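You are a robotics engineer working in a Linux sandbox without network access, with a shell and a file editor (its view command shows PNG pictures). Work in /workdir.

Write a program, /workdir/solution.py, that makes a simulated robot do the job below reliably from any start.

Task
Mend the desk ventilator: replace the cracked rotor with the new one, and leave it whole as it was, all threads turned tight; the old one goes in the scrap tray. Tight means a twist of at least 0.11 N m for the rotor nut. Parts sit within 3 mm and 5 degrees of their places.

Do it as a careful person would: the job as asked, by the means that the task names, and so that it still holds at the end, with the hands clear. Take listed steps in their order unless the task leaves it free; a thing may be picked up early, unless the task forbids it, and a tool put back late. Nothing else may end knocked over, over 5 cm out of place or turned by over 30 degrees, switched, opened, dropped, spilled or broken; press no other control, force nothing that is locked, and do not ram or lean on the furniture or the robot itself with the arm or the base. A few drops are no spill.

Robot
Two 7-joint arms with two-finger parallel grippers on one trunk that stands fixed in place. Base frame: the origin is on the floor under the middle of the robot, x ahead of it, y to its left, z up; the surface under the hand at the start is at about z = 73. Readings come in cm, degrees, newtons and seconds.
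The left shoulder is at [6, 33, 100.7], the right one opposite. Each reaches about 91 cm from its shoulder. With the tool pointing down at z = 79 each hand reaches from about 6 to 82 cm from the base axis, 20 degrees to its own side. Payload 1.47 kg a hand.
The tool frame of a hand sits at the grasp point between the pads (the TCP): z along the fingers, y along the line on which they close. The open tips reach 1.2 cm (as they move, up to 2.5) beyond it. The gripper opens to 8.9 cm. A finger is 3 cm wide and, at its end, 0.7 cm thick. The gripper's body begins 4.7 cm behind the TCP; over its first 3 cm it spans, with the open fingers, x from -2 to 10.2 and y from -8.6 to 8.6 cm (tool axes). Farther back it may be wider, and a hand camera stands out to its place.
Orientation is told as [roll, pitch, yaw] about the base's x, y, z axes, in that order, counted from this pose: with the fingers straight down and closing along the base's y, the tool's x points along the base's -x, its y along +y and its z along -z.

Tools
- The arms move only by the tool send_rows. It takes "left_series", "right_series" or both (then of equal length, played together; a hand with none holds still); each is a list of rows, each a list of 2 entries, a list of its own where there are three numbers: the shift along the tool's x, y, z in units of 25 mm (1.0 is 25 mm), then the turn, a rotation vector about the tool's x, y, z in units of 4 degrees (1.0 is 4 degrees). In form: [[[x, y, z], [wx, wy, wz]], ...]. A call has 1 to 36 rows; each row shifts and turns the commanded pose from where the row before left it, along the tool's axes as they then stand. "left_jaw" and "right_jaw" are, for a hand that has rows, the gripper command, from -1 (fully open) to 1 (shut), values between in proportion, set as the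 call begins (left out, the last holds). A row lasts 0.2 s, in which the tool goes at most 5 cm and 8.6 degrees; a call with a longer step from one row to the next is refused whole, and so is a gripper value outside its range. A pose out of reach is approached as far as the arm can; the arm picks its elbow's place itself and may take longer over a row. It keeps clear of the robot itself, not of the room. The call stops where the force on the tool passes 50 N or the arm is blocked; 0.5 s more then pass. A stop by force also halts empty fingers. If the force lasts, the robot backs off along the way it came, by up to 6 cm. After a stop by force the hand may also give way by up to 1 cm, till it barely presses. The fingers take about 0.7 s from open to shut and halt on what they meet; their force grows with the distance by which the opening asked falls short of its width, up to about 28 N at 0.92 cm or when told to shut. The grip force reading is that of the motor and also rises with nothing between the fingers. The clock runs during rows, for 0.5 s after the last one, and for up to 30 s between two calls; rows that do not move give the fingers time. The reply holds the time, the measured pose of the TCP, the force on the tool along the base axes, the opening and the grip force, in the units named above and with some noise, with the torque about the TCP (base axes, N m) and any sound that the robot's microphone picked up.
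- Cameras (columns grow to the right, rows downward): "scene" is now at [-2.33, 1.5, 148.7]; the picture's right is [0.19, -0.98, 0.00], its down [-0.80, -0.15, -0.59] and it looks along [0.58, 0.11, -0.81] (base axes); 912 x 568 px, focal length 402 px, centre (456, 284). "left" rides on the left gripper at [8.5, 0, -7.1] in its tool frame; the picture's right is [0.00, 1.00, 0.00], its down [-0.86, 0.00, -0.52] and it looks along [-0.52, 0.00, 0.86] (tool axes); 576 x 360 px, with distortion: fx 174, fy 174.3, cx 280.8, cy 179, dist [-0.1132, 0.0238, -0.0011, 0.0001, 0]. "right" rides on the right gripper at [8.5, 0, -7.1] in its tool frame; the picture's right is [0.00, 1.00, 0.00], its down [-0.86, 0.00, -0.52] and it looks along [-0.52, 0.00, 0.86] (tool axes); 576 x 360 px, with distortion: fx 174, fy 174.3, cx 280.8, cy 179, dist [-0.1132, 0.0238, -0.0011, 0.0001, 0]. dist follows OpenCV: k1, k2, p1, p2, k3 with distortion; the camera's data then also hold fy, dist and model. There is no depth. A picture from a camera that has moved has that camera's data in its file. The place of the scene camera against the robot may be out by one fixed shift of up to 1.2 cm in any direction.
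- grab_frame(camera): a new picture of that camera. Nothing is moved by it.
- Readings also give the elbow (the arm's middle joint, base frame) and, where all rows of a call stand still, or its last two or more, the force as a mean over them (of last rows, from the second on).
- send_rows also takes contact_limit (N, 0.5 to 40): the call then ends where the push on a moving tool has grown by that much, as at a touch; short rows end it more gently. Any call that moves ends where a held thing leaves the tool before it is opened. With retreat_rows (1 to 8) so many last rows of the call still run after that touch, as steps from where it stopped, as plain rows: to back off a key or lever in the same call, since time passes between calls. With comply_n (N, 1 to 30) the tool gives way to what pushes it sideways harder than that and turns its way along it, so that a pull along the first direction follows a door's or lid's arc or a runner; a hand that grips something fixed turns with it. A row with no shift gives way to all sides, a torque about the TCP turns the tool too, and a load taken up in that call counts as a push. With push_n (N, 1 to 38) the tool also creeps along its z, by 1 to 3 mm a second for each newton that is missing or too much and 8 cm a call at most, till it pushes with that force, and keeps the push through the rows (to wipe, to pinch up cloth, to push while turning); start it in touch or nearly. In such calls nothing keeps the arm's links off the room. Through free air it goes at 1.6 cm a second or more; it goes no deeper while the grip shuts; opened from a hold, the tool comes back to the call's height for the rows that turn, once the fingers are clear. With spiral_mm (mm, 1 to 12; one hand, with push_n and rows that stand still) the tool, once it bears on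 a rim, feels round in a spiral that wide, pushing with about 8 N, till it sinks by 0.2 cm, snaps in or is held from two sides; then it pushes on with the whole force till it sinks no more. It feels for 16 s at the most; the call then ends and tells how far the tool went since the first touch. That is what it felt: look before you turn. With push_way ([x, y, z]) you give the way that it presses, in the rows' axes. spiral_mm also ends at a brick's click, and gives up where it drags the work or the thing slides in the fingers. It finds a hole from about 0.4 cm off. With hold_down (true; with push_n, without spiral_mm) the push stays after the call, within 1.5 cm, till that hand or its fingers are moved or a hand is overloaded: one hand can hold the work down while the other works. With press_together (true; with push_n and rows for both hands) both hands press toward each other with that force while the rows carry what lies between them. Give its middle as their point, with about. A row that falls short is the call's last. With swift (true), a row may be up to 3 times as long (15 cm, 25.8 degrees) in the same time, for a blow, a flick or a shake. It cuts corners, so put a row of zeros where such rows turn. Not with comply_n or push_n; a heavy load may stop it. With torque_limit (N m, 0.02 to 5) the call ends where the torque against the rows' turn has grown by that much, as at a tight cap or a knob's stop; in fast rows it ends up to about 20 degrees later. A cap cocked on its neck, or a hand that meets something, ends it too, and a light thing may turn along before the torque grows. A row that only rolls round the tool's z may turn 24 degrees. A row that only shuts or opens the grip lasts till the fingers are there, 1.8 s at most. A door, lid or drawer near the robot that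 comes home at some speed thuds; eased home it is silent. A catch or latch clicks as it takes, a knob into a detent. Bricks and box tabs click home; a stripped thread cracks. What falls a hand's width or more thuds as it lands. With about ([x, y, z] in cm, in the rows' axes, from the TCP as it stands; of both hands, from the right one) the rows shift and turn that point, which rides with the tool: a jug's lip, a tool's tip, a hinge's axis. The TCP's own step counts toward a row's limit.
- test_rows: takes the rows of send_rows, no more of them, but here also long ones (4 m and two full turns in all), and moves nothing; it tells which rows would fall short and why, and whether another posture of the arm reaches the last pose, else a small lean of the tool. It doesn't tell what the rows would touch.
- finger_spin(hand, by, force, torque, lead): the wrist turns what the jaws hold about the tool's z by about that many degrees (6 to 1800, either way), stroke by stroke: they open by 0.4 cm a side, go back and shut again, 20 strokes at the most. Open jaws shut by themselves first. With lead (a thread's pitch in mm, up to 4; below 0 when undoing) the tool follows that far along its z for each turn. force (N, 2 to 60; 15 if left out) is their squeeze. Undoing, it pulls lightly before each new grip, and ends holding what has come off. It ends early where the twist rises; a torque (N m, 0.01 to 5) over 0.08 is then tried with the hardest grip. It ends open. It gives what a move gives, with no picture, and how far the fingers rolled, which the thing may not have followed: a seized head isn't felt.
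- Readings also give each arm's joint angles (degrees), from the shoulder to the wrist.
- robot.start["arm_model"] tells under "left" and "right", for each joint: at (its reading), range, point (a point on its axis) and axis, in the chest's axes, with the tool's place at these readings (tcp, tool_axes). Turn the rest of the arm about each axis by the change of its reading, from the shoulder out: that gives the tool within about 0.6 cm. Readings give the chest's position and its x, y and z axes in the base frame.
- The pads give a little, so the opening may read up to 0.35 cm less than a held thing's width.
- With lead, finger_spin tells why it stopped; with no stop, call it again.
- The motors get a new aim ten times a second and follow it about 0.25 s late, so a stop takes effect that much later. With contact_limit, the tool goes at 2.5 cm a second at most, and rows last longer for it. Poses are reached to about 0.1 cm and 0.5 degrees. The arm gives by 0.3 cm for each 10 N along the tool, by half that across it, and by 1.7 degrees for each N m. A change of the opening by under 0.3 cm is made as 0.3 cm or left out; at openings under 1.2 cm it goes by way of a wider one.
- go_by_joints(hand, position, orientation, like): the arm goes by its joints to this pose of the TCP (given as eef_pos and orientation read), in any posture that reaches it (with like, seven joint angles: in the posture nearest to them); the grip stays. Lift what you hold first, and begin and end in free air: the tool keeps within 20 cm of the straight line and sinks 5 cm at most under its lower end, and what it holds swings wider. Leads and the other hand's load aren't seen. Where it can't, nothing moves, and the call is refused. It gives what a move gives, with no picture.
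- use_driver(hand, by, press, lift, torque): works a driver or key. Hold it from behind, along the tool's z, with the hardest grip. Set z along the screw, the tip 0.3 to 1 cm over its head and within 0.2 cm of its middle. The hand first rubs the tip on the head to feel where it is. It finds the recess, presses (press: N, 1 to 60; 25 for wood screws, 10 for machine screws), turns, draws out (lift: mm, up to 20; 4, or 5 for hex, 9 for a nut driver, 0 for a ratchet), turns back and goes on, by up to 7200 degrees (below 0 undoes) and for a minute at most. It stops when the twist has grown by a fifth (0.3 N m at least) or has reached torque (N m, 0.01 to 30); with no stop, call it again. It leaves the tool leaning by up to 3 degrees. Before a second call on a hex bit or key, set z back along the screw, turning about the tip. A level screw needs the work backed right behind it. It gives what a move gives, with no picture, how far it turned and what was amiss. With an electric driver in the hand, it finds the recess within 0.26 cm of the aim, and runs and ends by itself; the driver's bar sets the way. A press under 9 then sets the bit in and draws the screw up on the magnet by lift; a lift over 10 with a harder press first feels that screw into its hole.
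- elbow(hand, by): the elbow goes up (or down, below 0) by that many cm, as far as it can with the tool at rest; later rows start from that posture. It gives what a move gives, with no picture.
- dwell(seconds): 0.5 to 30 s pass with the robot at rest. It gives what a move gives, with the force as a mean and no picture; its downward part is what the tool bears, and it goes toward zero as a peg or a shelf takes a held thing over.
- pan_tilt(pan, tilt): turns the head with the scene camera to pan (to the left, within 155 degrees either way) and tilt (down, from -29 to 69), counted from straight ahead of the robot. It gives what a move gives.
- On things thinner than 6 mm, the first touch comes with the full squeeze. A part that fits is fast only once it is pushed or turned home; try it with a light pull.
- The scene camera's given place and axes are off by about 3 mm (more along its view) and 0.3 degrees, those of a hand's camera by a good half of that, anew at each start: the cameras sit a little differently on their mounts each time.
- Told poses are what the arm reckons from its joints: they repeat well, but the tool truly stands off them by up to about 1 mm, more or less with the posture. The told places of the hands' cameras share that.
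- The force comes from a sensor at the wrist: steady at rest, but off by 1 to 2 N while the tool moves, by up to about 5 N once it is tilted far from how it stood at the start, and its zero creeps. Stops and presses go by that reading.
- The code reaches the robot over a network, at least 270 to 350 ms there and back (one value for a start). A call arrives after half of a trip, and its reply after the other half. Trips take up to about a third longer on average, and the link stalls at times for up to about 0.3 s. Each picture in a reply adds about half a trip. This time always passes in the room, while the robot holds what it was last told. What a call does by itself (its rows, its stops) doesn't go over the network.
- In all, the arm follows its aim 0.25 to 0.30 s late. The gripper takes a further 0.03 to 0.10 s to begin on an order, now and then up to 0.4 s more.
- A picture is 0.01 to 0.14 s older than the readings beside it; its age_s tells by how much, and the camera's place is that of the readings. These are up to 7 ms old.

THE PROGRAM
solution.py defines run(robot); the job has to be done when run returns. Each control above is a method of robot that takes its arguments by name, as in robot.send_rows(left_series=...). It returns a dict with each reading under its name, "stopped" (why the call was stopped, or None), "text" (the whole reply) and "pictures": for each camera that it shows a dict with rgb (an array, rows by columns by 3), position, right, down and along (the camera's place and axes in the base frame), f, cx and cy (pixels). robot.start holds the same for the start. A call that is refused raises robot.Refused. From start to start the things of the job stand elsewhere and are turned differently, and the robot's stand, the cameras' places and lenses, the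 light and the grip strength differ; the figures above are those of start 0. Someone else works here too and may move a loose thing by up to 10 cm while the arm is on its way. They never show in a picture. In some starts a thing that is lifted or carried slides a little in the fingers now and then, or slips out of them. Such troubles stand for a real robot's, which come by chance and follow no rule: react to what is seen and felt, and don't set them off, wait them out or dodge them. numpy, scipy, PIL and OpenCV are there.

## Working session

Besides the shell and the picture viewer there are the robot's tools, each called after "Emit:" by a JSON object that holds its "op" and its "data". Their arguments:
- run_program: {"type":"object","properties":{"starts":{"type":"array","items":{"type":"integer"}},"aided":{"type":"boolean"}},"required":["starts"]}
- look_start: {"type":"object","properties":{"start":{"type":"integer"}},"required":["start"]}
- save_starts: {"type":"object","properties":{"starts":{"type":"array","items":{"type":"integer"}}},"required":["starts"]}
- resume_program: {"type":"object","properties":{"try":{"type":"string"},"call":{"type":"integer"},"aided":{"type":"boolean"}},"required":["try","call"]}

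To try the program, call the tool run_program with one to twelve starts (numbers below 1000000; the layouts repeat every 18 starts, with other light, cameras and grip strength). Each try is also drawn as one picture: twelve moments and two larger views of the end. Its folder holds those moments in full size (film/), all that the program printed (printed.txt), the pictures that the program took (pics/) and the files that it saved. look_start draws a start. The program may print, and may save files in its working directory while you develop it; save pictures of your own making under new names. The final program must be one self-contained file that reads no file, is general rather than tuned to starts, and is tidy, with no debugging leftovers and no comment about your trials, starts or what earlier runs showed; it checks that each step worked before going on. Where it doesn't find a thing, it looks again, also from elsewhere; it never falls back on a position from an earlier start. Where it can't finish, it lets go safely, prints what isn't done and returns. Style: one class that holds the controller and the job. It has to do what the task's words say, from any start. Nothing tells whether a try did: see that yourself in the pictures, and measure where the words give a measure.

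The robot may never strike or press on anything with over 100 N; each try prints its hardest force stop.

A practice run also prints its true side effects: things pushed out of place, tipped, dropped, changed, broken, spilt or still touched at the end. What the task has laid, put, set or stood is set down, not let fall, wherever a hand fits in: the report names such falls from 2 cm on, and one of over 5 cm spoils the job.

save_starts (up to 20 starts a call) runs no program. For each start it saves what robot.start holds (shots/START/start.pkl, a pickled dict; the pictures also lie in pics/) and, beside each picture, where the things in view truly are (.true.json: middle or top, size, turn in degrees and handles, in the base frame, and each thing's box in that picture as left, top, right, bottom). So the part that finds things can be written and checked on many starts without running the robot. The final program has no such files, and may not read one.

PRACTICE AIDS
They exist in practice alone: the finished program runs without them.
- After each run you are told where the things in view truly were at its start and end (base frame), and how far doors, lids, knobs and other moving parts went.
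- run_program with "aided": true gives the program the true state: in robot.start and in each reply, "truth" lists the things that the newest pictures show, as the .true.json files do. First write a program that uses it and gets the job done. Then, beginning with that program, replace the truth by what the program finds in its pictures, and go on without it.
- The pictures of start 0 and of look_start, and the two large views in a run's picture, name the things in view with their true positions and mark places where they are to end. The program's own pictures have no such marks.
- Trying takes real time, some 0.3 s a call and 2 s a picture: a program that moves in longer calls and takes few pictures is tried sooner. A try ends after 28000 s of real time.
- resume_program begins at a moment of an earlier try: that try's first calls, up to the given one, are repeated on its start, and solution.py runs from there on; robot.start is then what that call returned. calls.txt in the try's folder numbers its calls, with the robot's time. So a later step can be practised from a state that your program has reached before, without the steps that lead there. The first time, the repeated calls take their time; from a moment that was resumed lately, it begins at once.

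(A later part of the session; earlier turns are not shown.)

Emit:
{"op": "run_program", "data": {"starts": [62,63,64,65,66,67,68,69,70,71,72,73]}}

```text
start 62: the program ran to its end; ended at 1099 s after 360 calls; force stops 0; side effects: none; picture: runs/068_start62/film.png
truly, at the start (base frame, cm): new rotor middle [40.2, 23.8, 74.4], turned 19.0 degrees; front guard middle [59.0, -2.0, 87.9], turned -90.0 degrees; rotor nut middle [59.0, -2.0, 86.0], turned -90.0 degrees; guard clip middle [59.0, 8.8, 87.2], turned -90.0 degrees; guard clip middle [59.0, -12.8, 87.2], turned -90.0 degrees; cracked rotor middle [59.0, -2.6, 83.6], turned -90.0 degrees; scrap top [68.9, 28.2, 73.4], turned -96.0 degrees; herring can middle [53.7, -26.3, 77.8], turned -56.0 degrees; desk ventilator middle [59.0, -2.0, 80.1], turned -90.0 degrees; tomato paste can middle [53.7, -34.6, 77.8], turned -73.0 degrees; tomato paste can middle [62.0, -26.3, 77.8], turned -100.0 degrees; scrap tray middle [68.9, 28.2, 74.4], turned -96.0 degrees
truly, at the end (base frame, cm): new rotor middle [59.5, -1.8, 83.6], turned 18.0 degrees; front guard middle [58.9, -2.0, 87.9], turned -91.0 degrees; rotor nut middle [58.9, -2.0, 86.0], turned -120.0 degrees; guard clip middle [59.1, 8.8, 87.2], turned -90.0 degrees; guard clip middle [58.7, -12.8, 87.2], turned -90.0 degrees; cracked rotor middle [69.3, 27.7, 74.8], turned -62.0 degrees; scrap top [68.9, 28.2, 73.4], turned -96.0 degrees; tomato paste can middle [53.7, -34.6, 77.8], turned -73.0 degrees; herring can middle [53.7, -26.3, 77.8], turned -56.0 degrees; tomato paste can middle [62.0, -34.6, 77.8], turned -88.0 degrees; divider middle [64.0, -42.7, 78.2], turned -90.0 degrees; divider middle [64.0, -45.5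, 78.2], turned -90.0 degrees; divider middle [64.0, -48.3, 78.2], turned -90.0 degrees; tomato paste can middle [62.0, -26.3, 77.8], turned -100.0 degrees; divider block middle [64.0, -45.5, 74.2], turned 0.0 degrees; card tray middle [62.0, -30.5, 74.7], turned -90.0 degrees
Done.

start 63: the program ran to its end; ended at 1090 s after 344 calls; force stops 0; side effects: none; picture: runs/068_start63/film.png
truly, at the start (base frame, cm): new rotor middle [56.9, 29.4, 74.4], turned -8.0 degrees; front guard middle [59.0, -2.0, 87.9], turned -90.0 degrees; rotor nut middle [59.0, -2.0, 86.0], turned -90.0 degrees; guard clip middle [59.0, 8.8, 87.2], turned -90.0 degrees; guard clip middle [59.0, -12.8, 87.2], turned -90.0 degrees; cracked rotor middle [59.0, -2.6, 83.6], turned -90.0 degrees; scrap top [78.1, 23.6, 73.4], turned -88.0 degrees; herring can middle [53.7, -26.4, 77.8], turned -56.0 degrees; desk ventilator middle [59.0, -2.0, 80.1], turned -90.0 degrees; tomato paste can middle [62.0, -26.3, 77.8], turned -100.0 degrees; tomato paste can middle [53.7, -34.7, 77.8], turned -73.0 degrees; tomato paste can middle [62.0, -34.7, 77.8], turned -88.0 degrees; card tray middle [62.0, -30.5, 74.7], turned -90.0 degrees; herring can middle [70.3, -26.3, 77.8], turned -140.0 degrees; herring can middle [70.3, -34.6, 77.8], turned -139.0 degrees
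truly, at the end (base frame, cm): new rotor middle [59.3, -1.5, 83.6], turned 51.0 degrees; front guard middle [58.9, -1.9, 87.9], turned -90.0 degrees; rotor nut middle [58.9, -1.9, 86.1], turned -82.0 degrees; guard clip middle [58.9, 8.9, 87.2], turned -90.0 degrees; guard clip middle [58.9, -12.7, 87.2], turned -89.0 degrees; cracked rotor middle [78.2, 23.1, 74.8], turned -64.0 degrees; scrap top [78.1, 23.6, 73.4], turned -88.0 degrees; tomato paste can middle [53.7, -34.7, 77.8], turned -73.0 degrees; herring can middle [53.7, -26.4, 77.8], turned -56.0 degrees; tomato paste can middle [62.0, -34.7, 77.8], turned -88.0 degrees; divider middle [64.0, -42.7, 78.2], turned -90.0 degrees; divider middle [64.0, -45.5, 78.2], turned -90.0 degrees; divider middle [64.0, -48.3, 78.2], turned -90.0 degrees; tomato paste can middle [62.0, -26.3, 77.8], turned -100.0 degrees; divider block middle [64.0, -45.5, 74.2], turned 0.0 degrees; card tray middle [62.0, -30.5, 74.7], turned -90.0 degrees
Done.

start 64: the program ran to its end; ended at 1097 s after 337 calls; force stops 0; side effects: none; picture: runs/068_start64/film.png
truly, at the start (base frame, cm): new rotor middle [43.1, 22.6, 74.4], turned -81.0 degrees; front guard middle [59.0, -2.0, 87.9], turned -90.0 degrees; rotor nut middle [59.0, -2.0, 86.0], turned -90.0 degrees; guard clip middle [59.0, 8.8, 87.2], turned -90.0 degrees; guard clip middle [59.0, -12.8, 87.2], turned -90.0 degrees; cracked rotor middle [59.0, -2.6, 83.6], turned -90.0 degrees; scrap top [73.5, 25.2, 73.4], turned -104.0 degrees; tomato paste can middle [53.7, -34.6, 77.8], turned -73.0 degrees; divider middle [64.0, -48.3, 78.2], turned -90.0 degrees; divider middle [64.0, -45.5, 78.2], turned -90.0 degrees; divider middle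 [64.0, -42.7, 78.2], turned -90.0 degrees; desk ventilator middle [59.0, -2.0, 80.1], turned -90.0 degrees; divider block middle [64.0, -45.5, 74.2], turned 0.0 degrees; tomato paste can middle [62.0, -34.6, 77.8], turned -88.0 degrees
truly, at the end (base frame, cm): new rotor middle [59.0, -2.5, 83.6], turned -81.0 degrees; front guard middle [59.0, -1.9, 87.9], turned -89.0 degrees; rotor nut middle [59.0, -1.9, 86.0], turned -88.0 degrees; guard clip middle [58.8, 8.9, 87.2], turned -89.0 degrees; guard clip middle [59.1, -12.7, 87.2], turned -89.0 degrees; cracked rotor middle [73.9, 24.7, 74.8], turned -62.0 degrees; scrap top [73.5, 25.2, 73.4], turned -104.0 degrees; tomato paste can middle [53.7, -34.6, 77.8], turned -73.0 degrees; herring can middle [53.7, -26.3, 77.8], turned -56.0 degrees; tomato paste can middle [62.0, -34.6, 77.8], turned -88.0 degrees; divider middle [64.0, -42.7, 78.2], turned -90.0 degrees; divider middle [64.0, -45.5, 78.2], turned -90.0 degrees; divider middle [64.0, -48.3, 78.2], turned -90.0 degrees; tomato paste can middle [62.0, -26.3, 77.8], turned -100.0 degrees; divider block middle [64.0, -45.5, 74.2], turned 0.0 degrees; card tray middle [62.0, -30.5, 74.7], turned -90.0 degrees
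Done.

start 65: the program ran to its end; ended at 1064 s after 336 calls; force stops 0; side effects: none; picture: runs/068_start65/film.png
truly, at the start (base frame, cm): new rotor middle [48.0, 29.6, 74.4], turned 60.0 degrees; front guard middle [59.0, -2.0, 87.9], turned -90.0 degrees; rotor nut middle [59.0, -2.0, 86.0], turned -90.0 degrees; guard clip middle [59.0, 8.8, 87.2], turned -90.0 degrees; guard clip middle [59.0, -12.8, 87.2], turned -90.0 degrees; cracked rotor middle [59.0, -2.6, 83.6], turned -90.0 degrees; scrap top [74.7, 25.0, 73.4], turned -105.0 degrees; desk ventilator middle [59.0, -2.0, 80.1], turned -90.0 degrees; herring can middle [53.7, -26.3, 77.8], turned -56.0 degrees; tomato paste can middle [62.0, -26.3, 77.8], turned -100.0 degrees; tomato paste can middle [53.7, -34.6, 77.8], turned -73.0 degrees
truly, at the end (base frame, cm): new rotor middle [58.7, -1.4, 83.6], turned 120.0 degrees; front guard middle [59.0, -1.9, 87.9], turned -89.0 degrees; rotor nut middle [59.0, -1.9, 86.1], turned -87.0 degrees; guard clip middle [58.9, 8.9, 87.2], turned -89.0 degrees; guard clip middle [59.1, -12.7, 87.2], turned -89.0 degrees; cracked rotor middle [75.2, 24.5, 74.8], turned -58.0 degrees; scrap top [74.7, 25.0, 73.4], turned -105.0 degrees; tomato paste can middle [53.7, -34.6, 77.8], turned -73.0 degrees; herring can middle [53.7, -26.3, 77.8], turned -56.0 degrees; tomato paste can middle [62.0, -34.6, 77.8], turned -88.0 degrees; divider middle [64.0, -42.7, 78.2], turned -90.0 degrees; divider middle [64.0, -45.5, 78.2], turned -90.0 degrees; divider middle [64.0, -48.3, 78.2], turned -90.0 degrees; tomato paste can middle [62.0, -26.3, 77.8], turned -100.0 degrees; divider block middle [64.0, -45.5, 74.2], turned 0.0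 degrees; card tray middle [62.0, -30.5, 74.7], turned -90.0 degrees
Done.

start 66: the program ran to its end; ended at 1211 s after 390 calls; force stops 0; side effects: none; picture: runs/068_start66/film.png
truly, at the start (base frame, cm): new rotor middle [42.3, 27.2, 74.4], turned 111.0 degrees; front guard middle [59.0, -2.0, 87.9], turned -90.0 degrees; rotor nut middle [59.0, -2.0, 86.0], turned -90.0 degrees; guard clip middle [59.0, 8.8, 87.2], turned -90.0 degrees; guard clip middle [59.0, -12.8, 87.2], turned -90.0 degrees; cracked rotor middle [59.0, -2.6, 83.6], turned -90.0 degrees; scrap top [80.4, 21.9, 73.4], turned -92.0 degrees; desk ventilator middle [59.0, -2.0, 80.1], turned -90.0 degrees; herring can middle [53.7, -26.4, 77.8], turned -56.0 degrees; tomato paste can middle [62.0, -26.3, 77.8], turned -100.0 degrees; tomato paste can middle [53.7, -34.7, 77.8], turned -73.0 degrees
truly, at the end (base frame, cm): new rotor middle [58.3, -1.8, 83.6], turned 167.0 degrees; front guard middle [58.8, -1.8, 87.9], turned -120.0 degrees; rotor nut middle [58.9, -1.9, 86.0], turned -76.0 degrees; guard clip middle [58.9, 8.9, 87.2], turned -90.0 degrees; guard clip middle [58.8, -12.7, 87.2], turned -89.0 degrees; cracked rotor middle [80.6, 21.2, 74.8], turned -65.0 degrees; scrap top [80.4, 21.9, 73.4], turned -92.0 degrees; tomato paste can middle [53.7, -34.7, 77.8], turned -73.0 degrees; herring can middle [53.7, -26.4, 77.8], turned -56.0 degrees; tomato paste can middle [62.0, -34.7, 77.8], turned -88.0 degrees; divider middle [64.0, -42.7, 78.2], turned -90.0 degrees; divider middle [64.0, -45.5, 78.2], turned -90.0 degrees; divider middle [64.0, -48.3, 78.2], turned -90.0 degrees; tomato paste can middle [62.0, -26.3, 77.8], turned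 -100.0 degrees; divider block middle [64.0, -45.5, 74.2], turned 0.0 degrees; card tray middle [62.0, -30.5, 74.7], turned -90.0 degrees
Setback in 'fit the guard': the guard is not in the fingers
Setback in 'fit the guard': the guard is not in the fingers
Done.

start 67: the program ran to its end; ended at 1094 s after 332 calls; force stops 0; side effects: none; picture: runs/068_start67/film.png
truly, at the start (base frame, cm): new rotor middle [57.9, 25.9, 74.4], turned -1.0 degrees; front guard middle [59.0, 3.0, 87.9], turned -90.0 degrees; rotor nut middle [59.0, 3.0, 86.0], turned -90.0 degrees; guard clip middle [59.0, 13.8, 87.2], turned -90.0 degrees; guard clip middle [59.0, -7.8, 87.2], turned -90.0 degrees; cracked rotor middle [59.0, 2.4, 83.6], turned -90.0 degrees; scrap top [76.5, 28.3, 73.4], turned -87.0 degrees; herring can middle [53.7, -21.4, 77.8], turned -56.0 degrees; desk ventilator middle [59.0, 3.0, 80.1], turned -90.0 degrees; tomato paste can middle [53.7, -29.7, 77.8], turned -73.0 degrees; tomato paste can middle [62.0, -21.3, 77.8], turned -100.0 degrees; tomato paste can middle [62.0, -29.7, 77.8], turned -88.0 degrees; card tray middle [62.0, -25.5, 74.7], turned -90.0 degrees
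truly, at the end (base frame, cm): new rotor middle [59.6, 3.2, 83.6], turned -3.0 degrees; front guard middle [58.8, 3.3, 87.9], turned -90.0 degrees; rotor nut middle [58.9, 3.3, 86.0], turned -99.0 degrees; guard clip middle [59.5, 14.1, 87.2], turned -90.0 degrees; guard clip middle [58.3, -7.5, 87.2], turned -90.0 degrees; cracked rotor middle [76.7, 27.7, 74.8], turned -73.0 degrees; scrap top [76.5, 28.3, 73.4], turned -87.0 degrees; tomato paste can middle [53.7, -29.7, 77.8], turned -73.0 degrees; divider middle [64.0, -40.5, 78.2], turned -90.0 degrees; divider middle [64.0, -43.3, 78.2], turned -90.0 degrees; divider middle [64.0, -37.7, 78.2], turned -90.0 degrees; tomato paste can middle [62.0, -29.7, 77.8], turned -88.0 degrees; herring can middle [53.7, -21.4, 77.8], turned -56.0 degrees; desk ventilator middle [58.9, 3.3, 80.1], turned -93.0 degrees; divider block middle [64.0, -40.5, 74.2], turned 0.0 degrees; tomato paste can middle [62.0, -21.3, 77.8], turned -100.0 degrees
Done.

start 68: the program ran to its end; ended at 1507 s after 513 calls; force stops 0; side effects: none; picture: runs/068_start68/film.png
truly, at the start (base frame, cm): new rotor middle [53.9, 22.8, 74.4], turned -104.0 degrees; front guard middle [64.0, -2.0, 87.9], turned -90.0 degrees; rotor nut middle [64.0, -2.0, 86.0], turned -90.0 degrees; guard clip middle [64.0, 8.8, 87.2], turned -90.0 degrees; guard clip middle [64.0, -12.8, 87.2], turned -90.0 degrees; cracked rotor middle [64.0, -2.6, 83.6], turned -90.0 degrees; scrap top [81.3, 22.7, 73.4], turned -84.0 degrees; herring can middle [58.7, -26.3, 77.8], turned -56.0 degrees; tomato paste can middle [58.7, -34.6, 77.8], turned -73.0 degrees; desk ventilator middle [64.0, -2.0, 80.1], turned -90.0 degrees
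truly, at the end (base frame, cm): new rotor middle [64.1, -2.4, 83.6], turned -58.0 degrees; front guard middle [63.8, -1.9, 87.9], turned -90.0 degrees; rotor nut middle [63.8, -1.9, 86.1], turned -85.0 degrees; guard clip middle [63.8, 8.9, 87.2], turned -90.0 degrees; guard clip middle [63.8, -12.7, 87.2], turned 80.0 degrees; cracked rotor middle [81.4, 22.1, 74.8], turned -66.0 degrees; scrap top [81.3, 22.7, 73.4], turned -84.0 degrees; tomato paste can middle [59.7, -35.1, 77.8], turned -69.0 degrees; herring can middle [58.8, -26.3, 77.8], turned -56.0 degrees; tomato paste can middle [67.1, -34.6, 77.8], turned -88.0 degrees; divider middle [69.0, -42.7, 78.2], turned -90.0 degrees; divider middle [69.0, -45.5, 78.2], turned -90.0 degrees; divider middle [69.0, -48.3, 78.2], turned -90.0 degrees; tomato paste can middle [67.1, -26.3, 77.8], turned -100.0 degrees; divider block middle [69.0, -45.5, 74.2], turned 0.0 degrees; card tray middle [67.1, -30.5, 74.7], turned -90.0 degrees
Setback in 'take the right clip off': the right clip is not in the fingers
Setback in 'take the right clip off': the right hand met something on its way
Setback in 'take the right clip off': the fingers met something beside the right clip
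Done.

start 69: the program ran to its end; ended at 1132 s after 345 calls; force stops 0; side effects: none; picture: runs/068_start69/film.png
truly, at the start (base frame, cm): new rotor middle [44.1, 31.6, 74.4], turned 14.0 degrees; front guard middle [64.0, 3.0, 87.9], turned -90.0 degrees; rotor nut middle [64.0, 3.0, 86.0], turned -90.0 degrees; guard clip middle [64.0, 13.8, 87.2], turned -90.0 degrees; guard clip middle [64.0, -7.8, 87.2], turned -90.0 degrees; cracked rotor middle [64.0, 2.4, 83.6], turned -90.0 degrees; scrap top [88.3, 20.9, 73.4], turned -106.0 degrees; herring can middle [58.7, -21.4, 77.8], turned -56.0 degrees; desk ventilator middle [64.0, 3.0, 80.1], turned -90.0 degrees
truly, at the end (base frame, cm): new rotor middle [64.2, 3.6, 83.6], turned 68.0 degrees; front guard middle [64.0, 3.0, 87.9], turned -88.0 degrees; rotor nut middle [64.0, 3.0, 86.0], turned -153.0 degrees; guard clip middle [65.1, 13.7, 87.2], turned -89.0 degrees; guard clip middle [62.9, -7.7, 87.2], turned -91.0 degrees; cracked rotor middle [88.4, 20.7, 74.8], turned -71.0 degrees; scrap top [88.3, 20.9, 73.4], turned -106.0 degrees; tomato paste can middle [58.7, -29.7, 77.8], turned -73.0 degrees; herring can middle [58.7, -21.4, 77.8], turned -56.0 degrees; divider middle [69.0, -43.3, 78.2], turned -90.0 degrees; divider middle [69.0, -40.5, 78.2], turned -90.0 degrees; tomato paste can middle [67.0, -29.7, 77.8], turned -88.0 degrees; divider middle [69.0, -37.7, 78.2], turned -90.0 degrees; desk ventilator middle [64.0, 3.0, 80.1], turned -96.0 degrees; divider block middle [69.0, -40.5, 74.2], turned 0.0 degrees; tomato paste can middle [67.0, -21.3, 77.8], turned -100.0 degrees
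Done.

start 70: the program ran to its end; ended at 1113 s after 347 calls; force stops 0; side effects: none; picture: runs/068_start70/film.png
truly, at the start (base frame, cm): new rotor middle [38.7, 17.6, 74.4], turned 100.0 degrees; front guard middle [59.0, -2.0, 87.9], turned -90.0 degrees; rotor nut middle [59.0, -2.0, 86.0], turned -90.0 degrees; guard clip middle [59.0, 8.8, 87.2], turned -90.0 degrees; guard clip middle [59.0, -12.8, 87.2], turned -90.0 degrees; cracked rotor middle [59.0, -2.6, 83.6], turned -90.0 degrees; scrap top [74.3, 26.2, 73.4], turned -124.0 degrees; desk ventilator middle [59.0, -2.0, 80.1], turned -90.0 degrees; herring can middle [53.7, -26.3, 77.8], turned -56.0 degrees; tomato paste can middle [53.7, -34.6, 77.8], turned -73.0 degrees; tomato paste can middle [62.0, -26.3, 77.8], turned -100.0 degrees
truly, at the end (base frame, cm): new rotor middle [58.8, -1.4, 83.6], turned 101.0 degrees; front guard middle [58.8, -1.9, 87.9], turned -91.0 degrees; rotor nut middle [58.9, -1.9, 86.1], turned -83.0 degrees; guard clip middle [59.0, 8.9, 87.2], turned -105.0 degrees; guard clip middle [58.8, -12.7, 87.2], turned -89.0 degrees; cracked rotor middle [74.9, 25.5, 74.8], turned -63.0 degrees; scrap top [74.3, 26.2, 73.4], turned -124.0 degrees; tomato paste can middle [53.7, -34.6, 77.8], turned -73.0 degrees; herring can middle [53.7, -26.3, 77.8], turned -56.0 degrees; tomato paste can middle [62.0, -34.6, 77.8], turned -88.0 degrees; divider middle [64.0, -42.7, 78.2], turned -90.0 degrees; divider middle [64.0, -45.5, 78.2], turned -90.0 degrees; divider middle [64.0, -48.3, 78.2], turned -90.0 degrees; tomato paste can middle [62.0, -26.3, 77.8], turned -100.0 degrees; divider block middle [64.0, -45.5, 74.2], turned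 0.0 degrees; card tray middle [62.0, -30.5, 74.7], turned -90.0 degrees
Done.

start 71: the program ran to its end; ended at 1113 s after 344 calls; force stops 0; side effects: none; picture: runs/068_start71/film.png
truly, at the start (base frame, cm): new rotor middle [50.9, 24.4, 74.4], turned -18.0 degrees; front guard middle [59.0, -2.0, 87.9], turned -90.0 degrees; rotor nut middle [59.0, -2.0, 86.0], turned -90.0 degrees; guard clip middle [59.0, 8.8, 87.2], turned -90.0 degrees; guard clip middle [59.0, -12.8, 87.2], turned -90.0 degrees; cracked rotor middle [59.0, -2.6, 83.6], turned -90.0 degrees; scrap top [81.6, 20.8, 73.4], turned -90.0 degrees; herring can middle [53.7, -26.3, 77.8], turned -56.0 degrees; desk ventilator middle [59.0, -2.0, 80.1], turned -90.0 degrees
truly, at the end (base frame, cm): new rotor middle [59.5, -1.5, 83.6], turned 44.0 degrees; front guard middle [59.0, -1.9, 87.9], turned -90.0 degrees; rotor nut middle [59.0, -1.9, 86.1], turned -84.0 degrees; guard clip middle [59.1, 8.9, 87.2], turned -90.0 degrees; guard clip middle [59.0, -12.7, 87.2], turned -90.0 degrees; cracked rotor middle [82.1, 20.2, 74.8], turned -66.0 degrees; scrap top [81.6, 20.8, 73.4], turned -90.0 degrees; tomato paste can middle [53.7, -34.6, 77.8], turned -73.0 degrees; herring can middle [53.7, -26.3, 77.8], turned -56.0 degrees; tomato paste can middle [62.0, -34.6, 77.8], turned -88.0 degrees; divider middle [64.0, -42.7, 78.2], turned -90.0 degrees; divider middle [64.0, -45.5, 78.2], turned -90.0 degrees; divider middle [64.0, -48.3, 78.2], turned -90.0 degrees; tomato paste can middle [62.0, -26.3, 77.8], turned -100.0 degrees; divider block middle [64.0, -45.5, 74.2], turned 0.0 degrees; card tray middle [62.0, -30.5, 74.7], turned -90.0 degrees
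Done.

start 72: the program ran to its end; ended at 1084 s after 347 calls; force stops 0; side effects: none; picture: runs/068_start72/film.png
truly, at the start (base frame, cm): new rotor middle [38.2, 9.9, 74.4], turned 17.0 degrees; front guard middle [59.0, -2.0, 87.9], turned -90.0 degrees; rotor nut middle [59.0, -2.0, 86.0], turned -90.0 degrees; guard clip middle [59.0, 8.8, 87.2], turned -90.0 degrees; guard clip middle [59.0, -12.8, 87.2], turned -90.0 degrees; cracked rotor middle [59.0, -2.6, 83.6], turned -90.0 degrees; scrap top [71.0, 25.2, 73.4], turned -70.0 degrees; desk ventilator middle [59.0, -2.0, 80.1], turned -90.0 degrees; herring can middle [53.7, -26.3, 77.8], turned -56.0 degrees; tomato paste can middle [62.0, -26.3, 77.8], turned -100.0 degrees; tomato paste can middle [53.7, -34.6, 77.8], turned -73.0 degrees
truly, at the end (base frame, cm): new rotor middle [59.4, -1.6, 83.6], turned 30.0 degrees; front guard middle [58.9, -1.8, 87.9], turned -92.0 degrees; rotor nut middle [58.8, -1.9, 86.0], turned -77.0 degrees; guard clip middle [59.3, 8.9, 87.2], turned -120.0 degrees; guard clip middle [58.4, -12.7, 87.2], turned -89.0 degrees; cracked rotor middle [71.5, 24.7, 74.8], turned -60.0 degrees; scrap top [71.0, 25.2, 73.4], turned -70.0 degrees; tomato paste can middle [53.7, -34.6, 77.8], turned -73.0 degrees; herring can middle [53.7, -26.3, 77.8], turned -56.0 degrees; tomato paste can middle [62.0, -34.6, 77.8], turned -88.0 degrees; divider middle [64.0, -42.7, 78.2], turned -90.0 degrees; divider middle [64.0, -45.5, 78.2], turned -90.0 degrees; divider middle [64.0, -48.3, 78.2], turned -90.0 degrees; tomato paste can middle [62.0, -26.3, 77.8], turned -100.0 degrees; divider block middle [64.0, -45.5, 74.2], turned 0.0 degrees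; card tray middle [62.0, -30.5, 74.7], turned -90.0 degrees
Done.

start 73: the program ran to its end; ended at 1613 s after 580 calls; force stops 0; side effects: none; picture: runs/068_start73/film.png
truly, at the start (base frame, cm): new rotor middle [37.4, 9.6, 74.4], turned -137.0 degrees; front guard middle [59.0, -2.0, 87.9], turned -90.0 degrees; rotor nut middle [59.0, -2.0, 86.0], turned -90.0 degrees; guard clip middle [59.0, 8.8, 87.2], turned -90.0 degrees; guard clip middle [59.0, -12.8, 87.2], turned -90.0 degrees; cracked rotor middle [59.0, -2.6, 83.6], turned -90.0 degrees; scrap top [69.0, 25.3, 73.4], turned -92.0 degrees; herring can middle [53.7, -26.4, 77.8], turned -56.0 degrees; tomato paste can middle [53.7, -34.7, 77.8], turned -73.0 degrees; desk ventilator middle [59.0, -2.0, 80.1], turned -90.0 degrees; tomato paste can middle [62.0, -26.3, 77.8], turned -100.0 degrees
truly, at the end (base frame, cm): new rotor middle [58.5, -2.4, 83.6], turned -122.0 degrees; front guard middle [58.9, -1.8, 87.9], turned -90.0 degrees; rotor nut middle [58.9, -1.9, 86.0], turned -89.0 degrees; guard clip middle [58.9, 8.9, 87.2], turned 44.0 degrees; guard clip middle [58.9, -12.7, 87.2], turned -89.0 degrees; cracked rotor middle [69.4, 24.8, 74.8], turned -58.0 degrees; scrap top [69.0, 25.3, 73.4], turned -92.0 degrees; tomato paste can middle [53.7, -34.7, 77.8], turned -73.0 degrees; herring can middle [54.1, -26.6, 77.8], turned -59.0 degrees; tomato paste can middle [62.0, -34.7, 77.8], turned -88.0 degrees; divider middle [64.0, -42.7, 78.2], turned -90.0 degrees; divider middle [64.0, -45.5, 78.2], turned -90.0 degrees; divider middle [64.0, -48.3, 78.2], turned -90.0 degrees; tomato paste can middle [62.0, -26.4, 77.8], turned -100.0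 degrees; divider block middle [64.0, -45.5, 74.2], turned 0.0 degrees; card tray middle [62.0, -30.5, 74.7], turned -90.0 degrees
Setback in 'fit the left clip': the left clip is not in the fingers
Setback in 'fit the left clip': the left clip is not in the fingers
Done.
```

View /workdir/runs/068_start68/film.png

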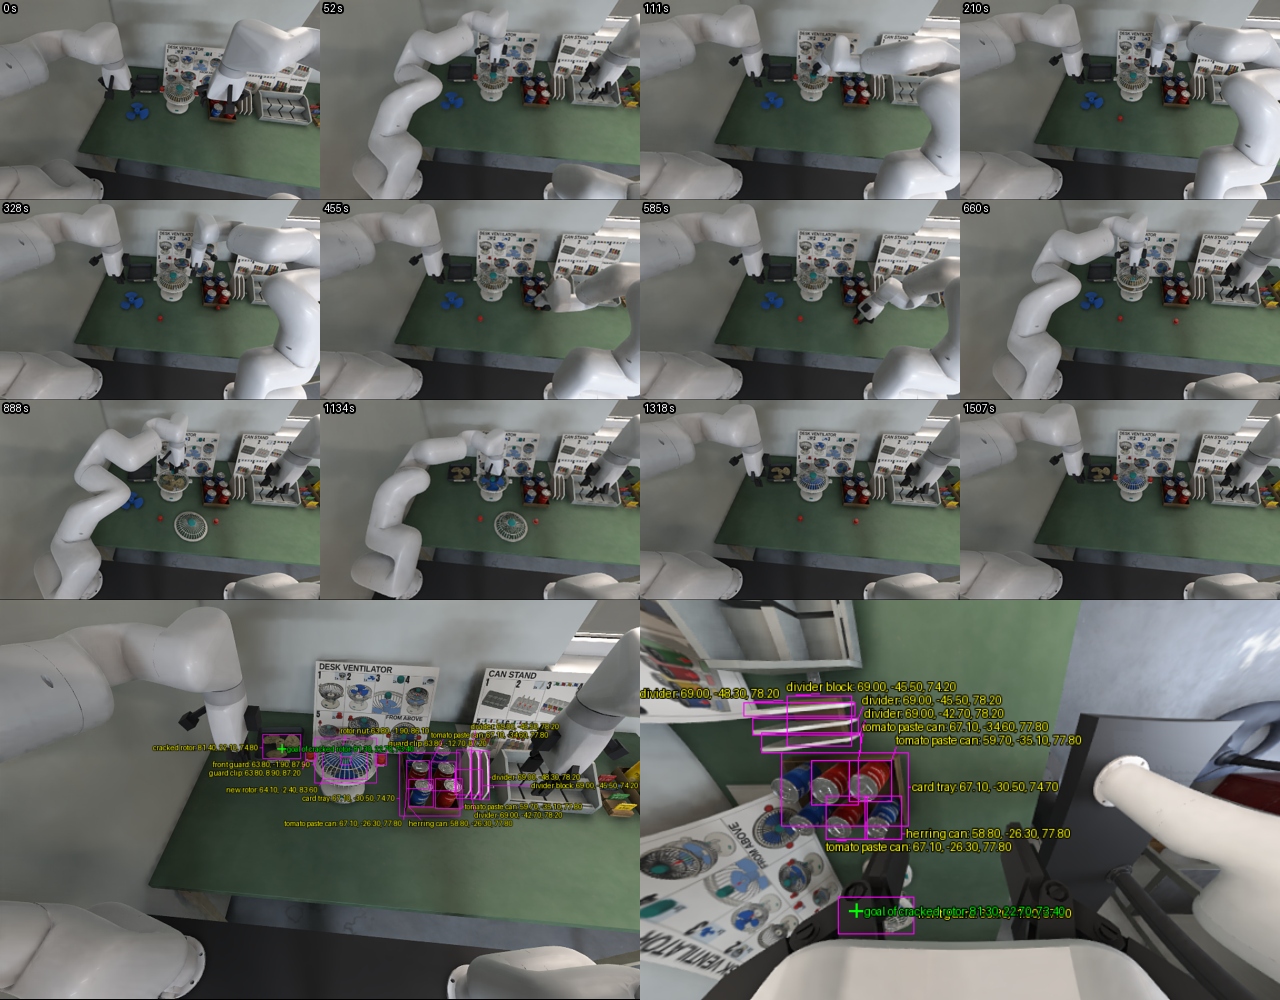

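View /workdir/runs/068_start66/film.png

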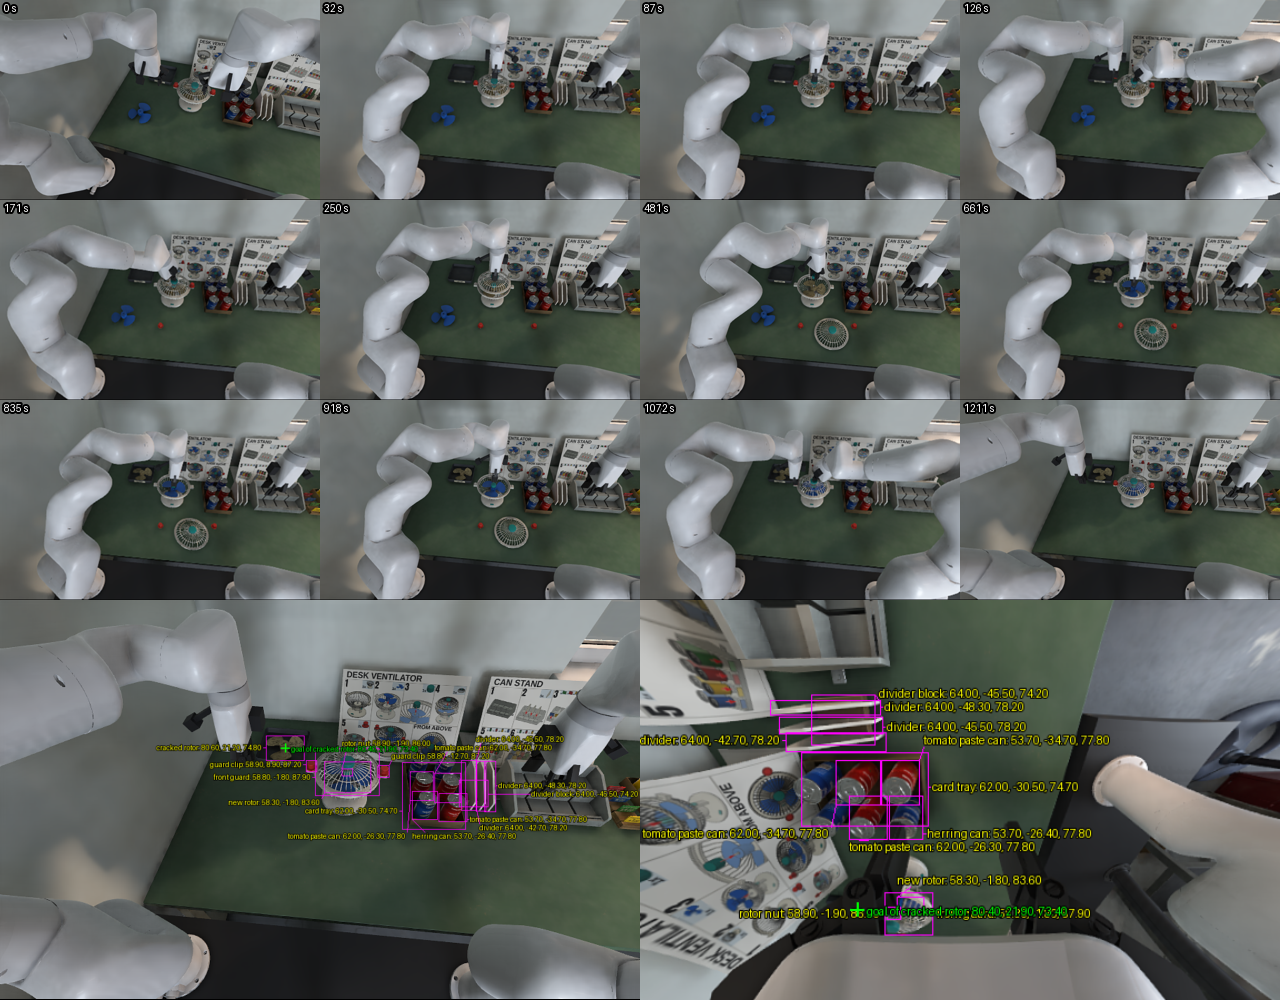

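View /workdir/runs/068_start73/film.png

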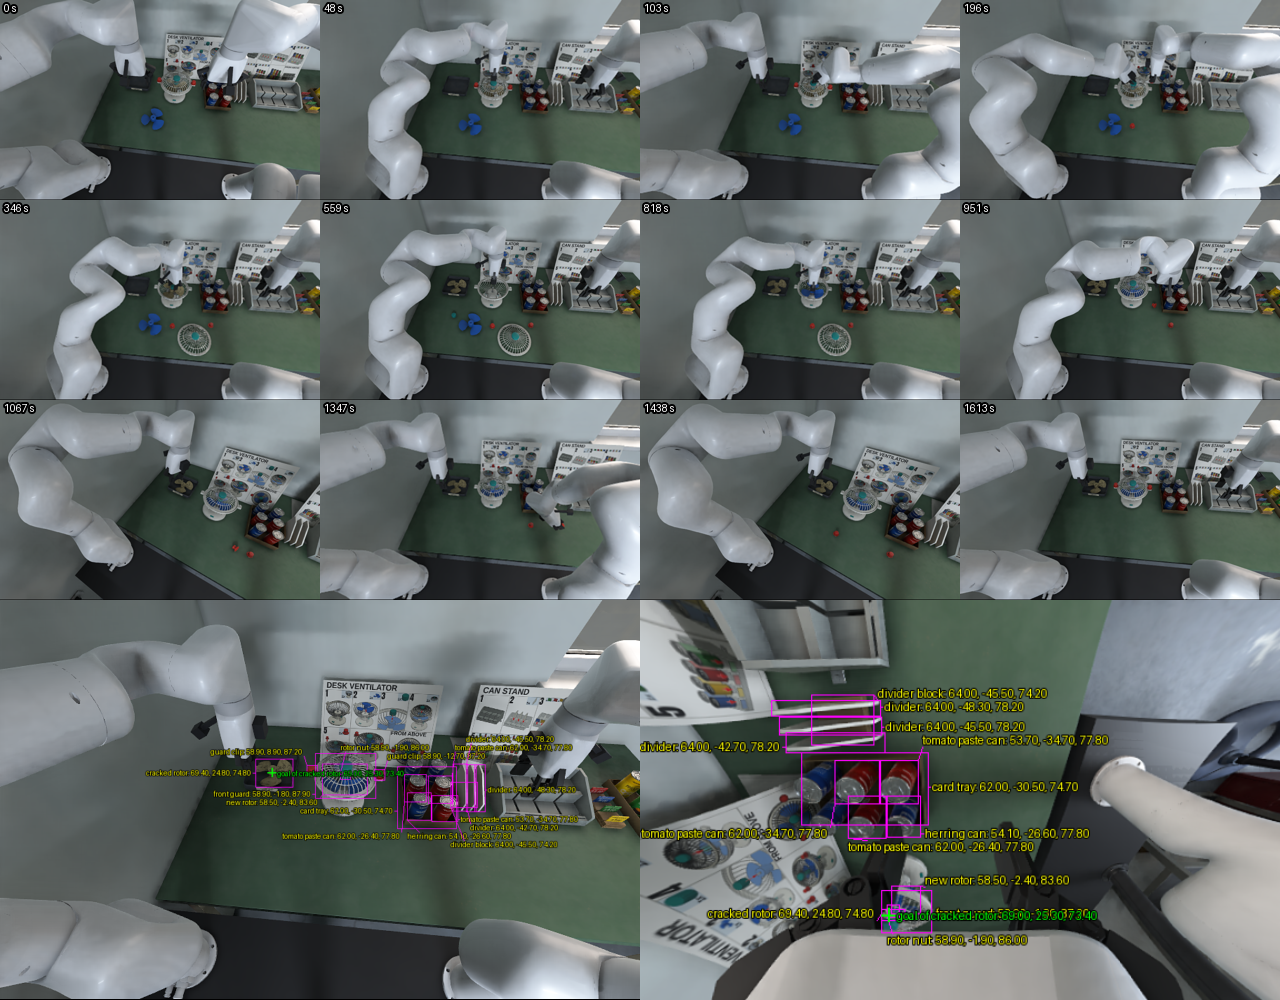

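```bash
cd /workdir && ls runs/068_start68 runs/068_start68/pics | head -150 | tr '\n' ' '; echo; cat runs/068_start68/printed.txt; sed -n 60,135p runs/068_start68/calls.txt | cut -c1-200
```

```text
runs/068_start68: calls.txt film film.png pics printed.txt solution.py  runs/068_start68/pics: 000_left.json 000_left.png 000_right.json 000_right.png 000_scene.json 000_scene.png 006_scene.json 006_scene.png 011_left.json 011_left.png 013_left.json 013_left.png 020_left.json 020_left.png 027_left.json 027_left.png 035_right.json 035_right.png 041_right.json 041_right.png 046_left.json 046_left.png 058_left.json 058_left.png 072_scene.json 072_scene.png 085_left.json 085_left.png 098_right.json 098_right.png 111_scene.json 111_scene.png 121_left.json 121_left.png 133_right.json 133_right.png 138_scene.json 138_scene.png 140_right.json 140_right.png 151_left.json 151_left.png 163_right.json 163_right.png 168_scene.json 168_scene.png 170_right.json 170_right.png 176_right.json 176_right.png 178_right.json 178_right.png 181_scene.json 181_scene.png 196_left.json 196_left.png 208_right.json 208_right.png 214_scene.json 214_scene.png 216_right.json 216_right.png 218_scene.json 218_scene.png 237_scene.json 237_scene.png 243_right.json 243_right.png 246_right.json 246_right.png 250_scene.json 250_scene.png 274_right.json 274_right.png 277_right.json 277_right.png 297_right.json 297_right.png 300_right.json 300_right.png 304_scene.json 304_scene.png 306_right.json 306_right.png 309_right.json 309_right.png 315_left.json 315_left.png 317_left.json 317_left.png 324_scene.json 324_scene.png 334_left.json 334_left.png 347_scene.json 347_scene.png 359_left.json 359_left.png 360_scene.json 360_scene.png 364_left.json 364_left.png 383_left.json 383_left.png 389_left.json 389_left.png 390_scene.json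 390_scene.png 392_left.json 392_left.png 395_left.json 395_left.png 411_left.json 411_left.png 413_left.json 413_left.png 414_scene.json 414_scene.png 416_left.json 416_left.png 419_left.json 419_left.png 444_left.json 444_left.png 464_left.json 464_left.png 465_scene.json 465_scene.png 467_left.json 467_left.png 470_left.json 470_left.png 480_left.json 480_left.png 482_left.json 482_left.png 484_left.json 484_left.png 486_scene.json 486_scene.png 488_left.json 
Setback in 'take the right clip off': the right clip is not in the fingers
Setback in 'take the right clip off': the right hand met something on its way
Setback in 'take the right clip off': the fingers met something beside the right clip
Done.
60 154.7 s send_rows
61 157.1 s send_rows
62 159.9 s send_rows
63 161.2 s send_rows
64 162.5 s send_rows
65 162.8 s grab_frame
66 166.9 s send_rows
67 168.6 s send_rows
68 172.2 s send_rows
69 173.5 s send_rows
70 176.3 s send_rows
71 180.2 s send_rows
72 184.1 s send_rows
73 186.3 s send_rows
74 188.0 s send_rows
75 188.3 s grab_frame
76 189.8 s send_rows
77 192.1 s send_rows
78 193.9 s send_rows
79 195.4 s send_rows
80 198.7 s send_rows
81 199.9 s send_rows
82 203.9 s send_rows
83 205.2 s send_rows
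84 206.7 s send_rows
85 209.9 s send_rows
86 210.3 s grab_frame
87 213.6 s send_rows
88 214.5 s send_rows
89 216.6 s send_rows
90 218.0 s send_rows
91 220.1 s send_rows
92 224.3 s send_rows
93 226.6 s send_rows
94 228.7 s send_rows
95 229.0 s grab_frame
96 232.9 s send_rows
97 234.6 s send_rows
98 238.2 s send_rows
99 239.5 s send_rows
100 242.2 s send_rows
101 246.0 s send_rows
102 250.1 s send_rows
103 252.4 s send_rows
104 254.1 s send_rows
105 254.5 s grab_frame
106 258.6 s send_rows
107 259.8 s send_rows
108 261.3 s send_rows
109 264.5 s send_rows
110 264.9 s grab_frame
111 267.4 s send_rows
112 267.7 s grab_frame
113 269.9 s send_rows
114 275.9 s send_rows
115 278.0 s send_rows
116 279.7 s send_rows
117 281.3 s send_rows
118 283.6 s send_rows
119 287.9 s send_rows
120 290.1 s send_rows
121 292.1 s send_rows
122 292.4 s grab_frame
123 296.4 s send_rows
124 297.8 s send_rows
125 301.7 s send_rows
126 302.9 s send_rows
127 305.5 s send_rows
128 309.4 s send_rows
129 314.0 s send_rows
130 315.3 s send_rows
131 316.9 s send_rows
132 317.3 s grab_frame
133 321.4 s send_rows
134 322.6 s send_rows
135 324.1 s send_rows
```

```bash
cd /workdir && cat dev/mp.py; cat dev/ll.sh; cat dev/log.py; cat dev/fumble.py; cat dev/mkres.py; python dev/mp.py 3 560 068_start68:138_scene 068_start68:140_right 068_start68:168_scene 068_start68:170_right 068_start68:176_right 068_start68:178_right 068_start68:181_scene 068_start68:214_scene 068_start68:216_right
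```

```text
import sys,cv2,numpy as np
sys.path.insert(0,'/workdir/dev')
from pk import load
# mp.py cols width run:pic[:x0,y0,x1,y1] ... -> /tmp/a.png
cols,W=int(sys.argv[1]),int(sys.argv[2]); ims=[]
for a in sys.argv[3:]:
    r,n,*c=a.split(':'); im=load(f'/workdir/runs/{r}/p{int(n):03d}.pkl')['pic']['rgb'][...,::-1]
    if c: x0,y0,x1,y1=map(int,c[0].split(',')); im=im[y0:y1,x0:x1]
    im=cv2.resize(np.ascontiguousarray(im),(W,W*5//8),interpolation=cv2.INTER_CUBIC); cv2.putText(im,f'{r} {n}',(2,12),0,0.45,(0,255,255),1); ims.append(im)
ims+=[ims[0]*0]*(-len(ims)%cols)
cv2.imwrite('/tmp/a.png',np.vstack([np.hstack(ims[i:i+cols]) for i in range(0,len(ims),cols)]))
#!/bin/bash
# ll.sh run from to [width]
awk -v a=$2 -v b=$3 '/^#[0-9]+ /{n=substr($1,2)+0} n>=a&&n<=b' /workdir/runs/$1/log.txt | sed -E 's/ J=\[[^]]*\]//; s/ Tz=[^ ]*//' | cut -c1-${4:-220}


import pickle, sys
_log=open('log.txt','w'); _print=print
def print(*a):
    _print(*a,file=_log,flush=True)
    if str(a[0]).startswith(('Setback','Not done','Done')): _print(*a)
NAMES={'left clip':'guard clip','right clip':'guard clip','guard':'front guard','nut':'rotor nut','old rotor':'cracked rotor','new rotor':'new rotor'}
class Logged(VentilatorMender):
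    n=0; truth=None; ncall=0
    def __init__(s, robot):
        super().__init__(robot); s.known={}; s.note(robot.start)
    def note(s, r):
        if not r.get('truth'): return
        new=r['truth']; keep=[]
        for t in s.truth or []:
            same=[n for n in new if n['name']==t['name']]
            if not same or (t['name']=='guard clip' and len(same)==1 and abs(same[0]['centre'][1]-t['centre'][1])>8): keep.append(t)
        s.truth=new+keep
    def true_xy(s, name, near=None):
        out=[]
        for t in s.truth or []:
            if t['name']==name:
                c=np.array(t.get('centre') or t['top'],float)
                if 'rotor' in name and 'nut' not in name: c[:2]-=0.6*s.heading(t['yaw'])
                out.append((c,t))
        if not out: return None,None
        return min(out,key=lambda o:0 if near is None else np.linalg.norm(o[0][:2]-near[:2]))
    def call(s, control, **a):
        s.state=getattr(s.robot,control)(**a); s.ncall+=1; s.note(s.state)
        L=s.state; h=a.get('hand') or ('right' if 'right_series' in a else 'left')
        fr=[f.name for f in __import__('traceback').extract_stack()[:-1] if f.name not in('send','call','move','run','attempt','<module>') and hasattr(s,f.name)]
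        opts={k:v for k,v in a.items() if k in('push_n','spiral_mm','by','torque')}
        extra=[l[:110] for l in L['text'].split('\n') if not l.startswith(('t:','left_','right_','chest','head','left joints','right joints','stops so'))]
        extra=['TOUCH' if 'changed by as much' in l else l for l in extra]
        p=s.held[h]; inh=''
        if p and s.truth:
            c,t=s.true_xy(NAMES[p.name],s.pose(h)[0])
            if c is not None: inh=' inhand %s tilt %s'%(np.round((c-s.pose(h)[0])@s.pose(h)[1],2).tolist(),t.get('tilt'))
        print(f"#{s.ncall} {L['t']} {'>'.join(fr)} {h[0]} {opts or ''} p={L[h+'_eef_pos']} o={L[h+'_orientation']} F={L[h+'_force']} Tz={L[h+'_wrist_torque'][2]} gap={L[h+'_finger_gap']} J={[round(j) for j in L[h+'_joint angles']]} E={round(L[h+'_elbow'][1])}{inh} {extra or ''}".replace(', ',','))
        for hand in filter(s.held.get, SIDE): s.check_grip(hand, s.held[hand])
    def picture(s, camera):
        real=s.robot
        class Tap:
            def grab_frame(_, camera):
                s.reply=real.grab_frame(camera=camera); return s.reply
        s.robot=Tap()
        try: pic=super().picture(camera)
        finally: s.robot=real
        s.ncall+=1; s.note(s.reply); s.n+=1
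        fr=[f.name for f in __import__('traceback').extract_stack()[:-1] if f.name not in('run','attempt','<module>') and hasattr(s,f.name)]
        raw=dict(s.reply['pictures'][camera]); rgb=raw.pop('rgb')
        raw['png']=cv2.imencode('.png',rgb)[1]
        pickle.dump(dict(pic=raw,cam=camera,where=fr,truth=s.reply.get('truth'),shift=s.camera_shift.get(camera),centre=s.centre,places=s.places,state={k:v for k,v in s.state.items() if k not in('pictures','truth','arm_model')}),open(f'p{s.n:03d}.pkl','wb'))
        print(f"#{s.ncall} PIC {s.n} {camera} {'>'.join(fr)}")
        for t in s.reply.get('truth') or []:
            if t['name']=='guard clip':
                old=s.known.setdefault('clips',[]); c=np.array(t['centre'])
                if not any(np.linalg.norm(o-c)<0.3 for o in old[-3:]): print('      CLIP',t['centre'],t['tilt']); old.append(c)
                continue
            if 'centre' not in t and t['name']!='scrap': continue
            c=np.array(t.get('centre') or t['top']); k=t['name']
            if k in NAMES.values() or k in('scrap','desk ventilator'):
                o=s.known.get(k)
                if o is not None and (np.linalg.norm(o[0]-c)>0.25 or (k=='desk ventilator' and abs(o[1]-t['yaw'])>1)): print('      CHANGED',k,o[0].tolist(),o[1],'->',c.tolist(),t['yaw'],t.get('tilt'))
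                s.known[k]=(c,t['yaw'])
        return pic
    def see_lie(s,pictures,place,part):
        m,foot,top=super().see_lie(pictures,place,part)
        c,t=s.true_xy(NAMES[part.name],place)
        print('      LIE',part.name,m.round(2),top.round(2),'true',None if c is None else (c.tolist(),t['tilt'],t['yaw']))
        return m,foot,top
    def see_face(s,pictures,place,part):
        r=super().see_face(pictures,place,part); c,t=s.true_xy(NAMES[part.name],place)
        print('      FACE',part.name,r,'true',None if c is None else (c.tolist(),t.get('tilt'))); return r
    def see_mark(s,pictures,guess,part,foot):
        m=super().see_mark(pictures,guess,part,foot); c,t=s.true_xy(NAMES[part.name],guess)
        print('      MARK',part.name,None if m is None else m.round(2),'true',None if c is None else (c.tolist(),t.get('tilt'))); return m
    def find_loose(s,part,leans):
        f=super().find_loose(part,leans); c,t=s.true_xy(NAMES[part.name],f.place)
        print('      FIND',part.name,f.hand,round(f.yaw),f.lean,f.place.round(2),round(f.foot,2),np.round(f.top,1),'true',None if c is None else (c.tolist(),t.get('tilt'))); return f
Main=Logged
def run(robot):
    Main(robot).run()

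class Fumble(Logged):
    """Practice only: opens the jaws somewhere along chosen carries."""
    STEPS={'take the left clip off':('left clip',1),'take the right clip off':('right clip',1),'take the guard off':('guard',1),'unscrew the nut':('nut',1),
           'put the old rotor in the scrap tray':('old rotor',1),'fit the new rotor':('new rotor',-1),'screw the nut on tight':('nut',-1),'fit the guard':('guard',-1),
           'fit the left clip':('left clip',-1),'fit the right clip':('right clip',-1)}
    armed=None
    def run(s):
        s.rng=np.random.default_rng(int(abs(sum(s.state['left_joint angles'])*10))+SEED)
        names=list(s.STEPS); s.chosen={names[i] for i in s.rng.choice(10,COUNT,replace=False,p=np.array(WEIGHTS)/sum(WEIGHTS))}
        super().run()
    def attempt(s,name,step):
        s.armed=None
        if name in s.chosen: s.armed=(*s.STEPS[name], s.rng.uniform(2,7) if s.rng.random()<0.45 else s.rng.uniform(7,22))
        ok=super().attempt(name,step)
        if name in s.chosen: print('Setback-test',name,'OK' if ok else 'FAILED','(no drop)' if s.armed else '')
        s.armed=None
        return ok
    def move(s,hand,point,axes=None,step=2.5,**o):
        part=s.held[hand]
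        if part and s.armed and part.name==s.armed[0]:
            seat=np.append(s.peg(hand) if 'clip' in part.name else s.centre, part.seat+part.grip)
            start=s.pose(hand)[0]
            for f in np.linspace(0,1,60):
                p=start+f*(np.array(point)-start)
                if (np.linalg.norm(p-seat)-s.armed[2])*s.armed[1]>=0:
                    s.armed=None
                    super().move(hand,p,axes if f>0.5 else None,step,**o)
                    s.held[hand]=None
                    s.send(hand,[STILL],**{hand+'_jaw':1-(part.width+2.5)/4.44})
                    s.send(hand,[STILL]*6)
                    r=s.pose(hand)[0]-np.append(s.centre,TABLE)
                    s.picture(hand)
                    c,t=s.true_xy(NAMES[part.name],np.array(s.pose(hand)[0]))
                    print('Setback-drop',part.name,'call',s.ncall,'from r=%.1f b=%.0f z=%.1f'%(np.hypot(*r[:2]),s.bearing_of(r)%360,r[2]),
                          '-> r=%.1f b=%.0f z=%.1f tilt %s'%(np.linalg.norm(c[:2]-s.centre),s.bearing_of(c[:2]-s.centre)%360,c[2]-TABLE,t.get('tilt')))
                    s.places[part.name]=s.pose(hand)[0][:2]; s.slipped.add(part.name)
                    raise RuntimeError(f'the {part.name} is not in the fingers')
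        super().move(hand,point,axes,step,**o)
Main=Fumble
import sys,pickle,glob,numpy as np
# mkres.py run:last_pic:first_step[:last_step] ... -> solution.py that resumes the job (case chosen by the robot's time)
cases={}
for spec in sys.argv[1:]:
    run,last,first,*end=spec.split(':'); sh={}
    for i in range(1,int(last)+1):
        d=pickle.load(open(f'/workdir/runs/{run}/p{i:03d}.pkl','rb'))
        if d['shift'] is not None: sh[d['cam']]=d['shift'].tolist()
    cases[d['state']['t']]=(int(first),int(end[0]) if end else None,d['centre'].tolist(),sh,{k:v.tolist() for k,v in d['places'].items()})
    print(run,[l.split()[0] for l in open(f'/workdir/runs/{run}/log.txt') if f' PIC {last} ' in l],d['state']['t'])
src=open('/workdir/dev/main.py').read().replace('        while steps and self.attempt','        steps=steps[self.FIRST:self.LAST]\n        while steps and self.attempt')
src+=open('/workdir/dev/log.py').read()+f'''
CASES={cases}
class Resumed(Logged):
    def run(s):
        s.FIRST,s.LAST,centre,sh,places=CASES[min(CASES,key=lambda t:abs(t-s.state['t']+0.3))]
        s.centre=np.array(centre); s.bearing=90.
        s.camera_shift={{k:np.array(v) for k,v in sh.items()}}
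        s.places={{k:np.array(v) for k,v in places.items()}}
        s.slipped={{[None,'left clip','right clip','guard','nut','old rotor','new rotor','nut','guard','left clip','right clip'][s.FIRST]}}
        s.let_go()
        super().run()
Main=Resumed
'''
open('/workdir/solution.py','w').write(src)Traceback (most recent call last):
  File "/workdir/dev/mp.py", line 7, in <module>
    r,n,*c=a.split(':'); im=load(f'/workdir/runs/{r}/p{int(n):03d}.pkl')['pic']['rgb'][...,::-1]
                                                       ~~~^^^
ValueError: invalid literal for int() with base 10: '138_scene'
```

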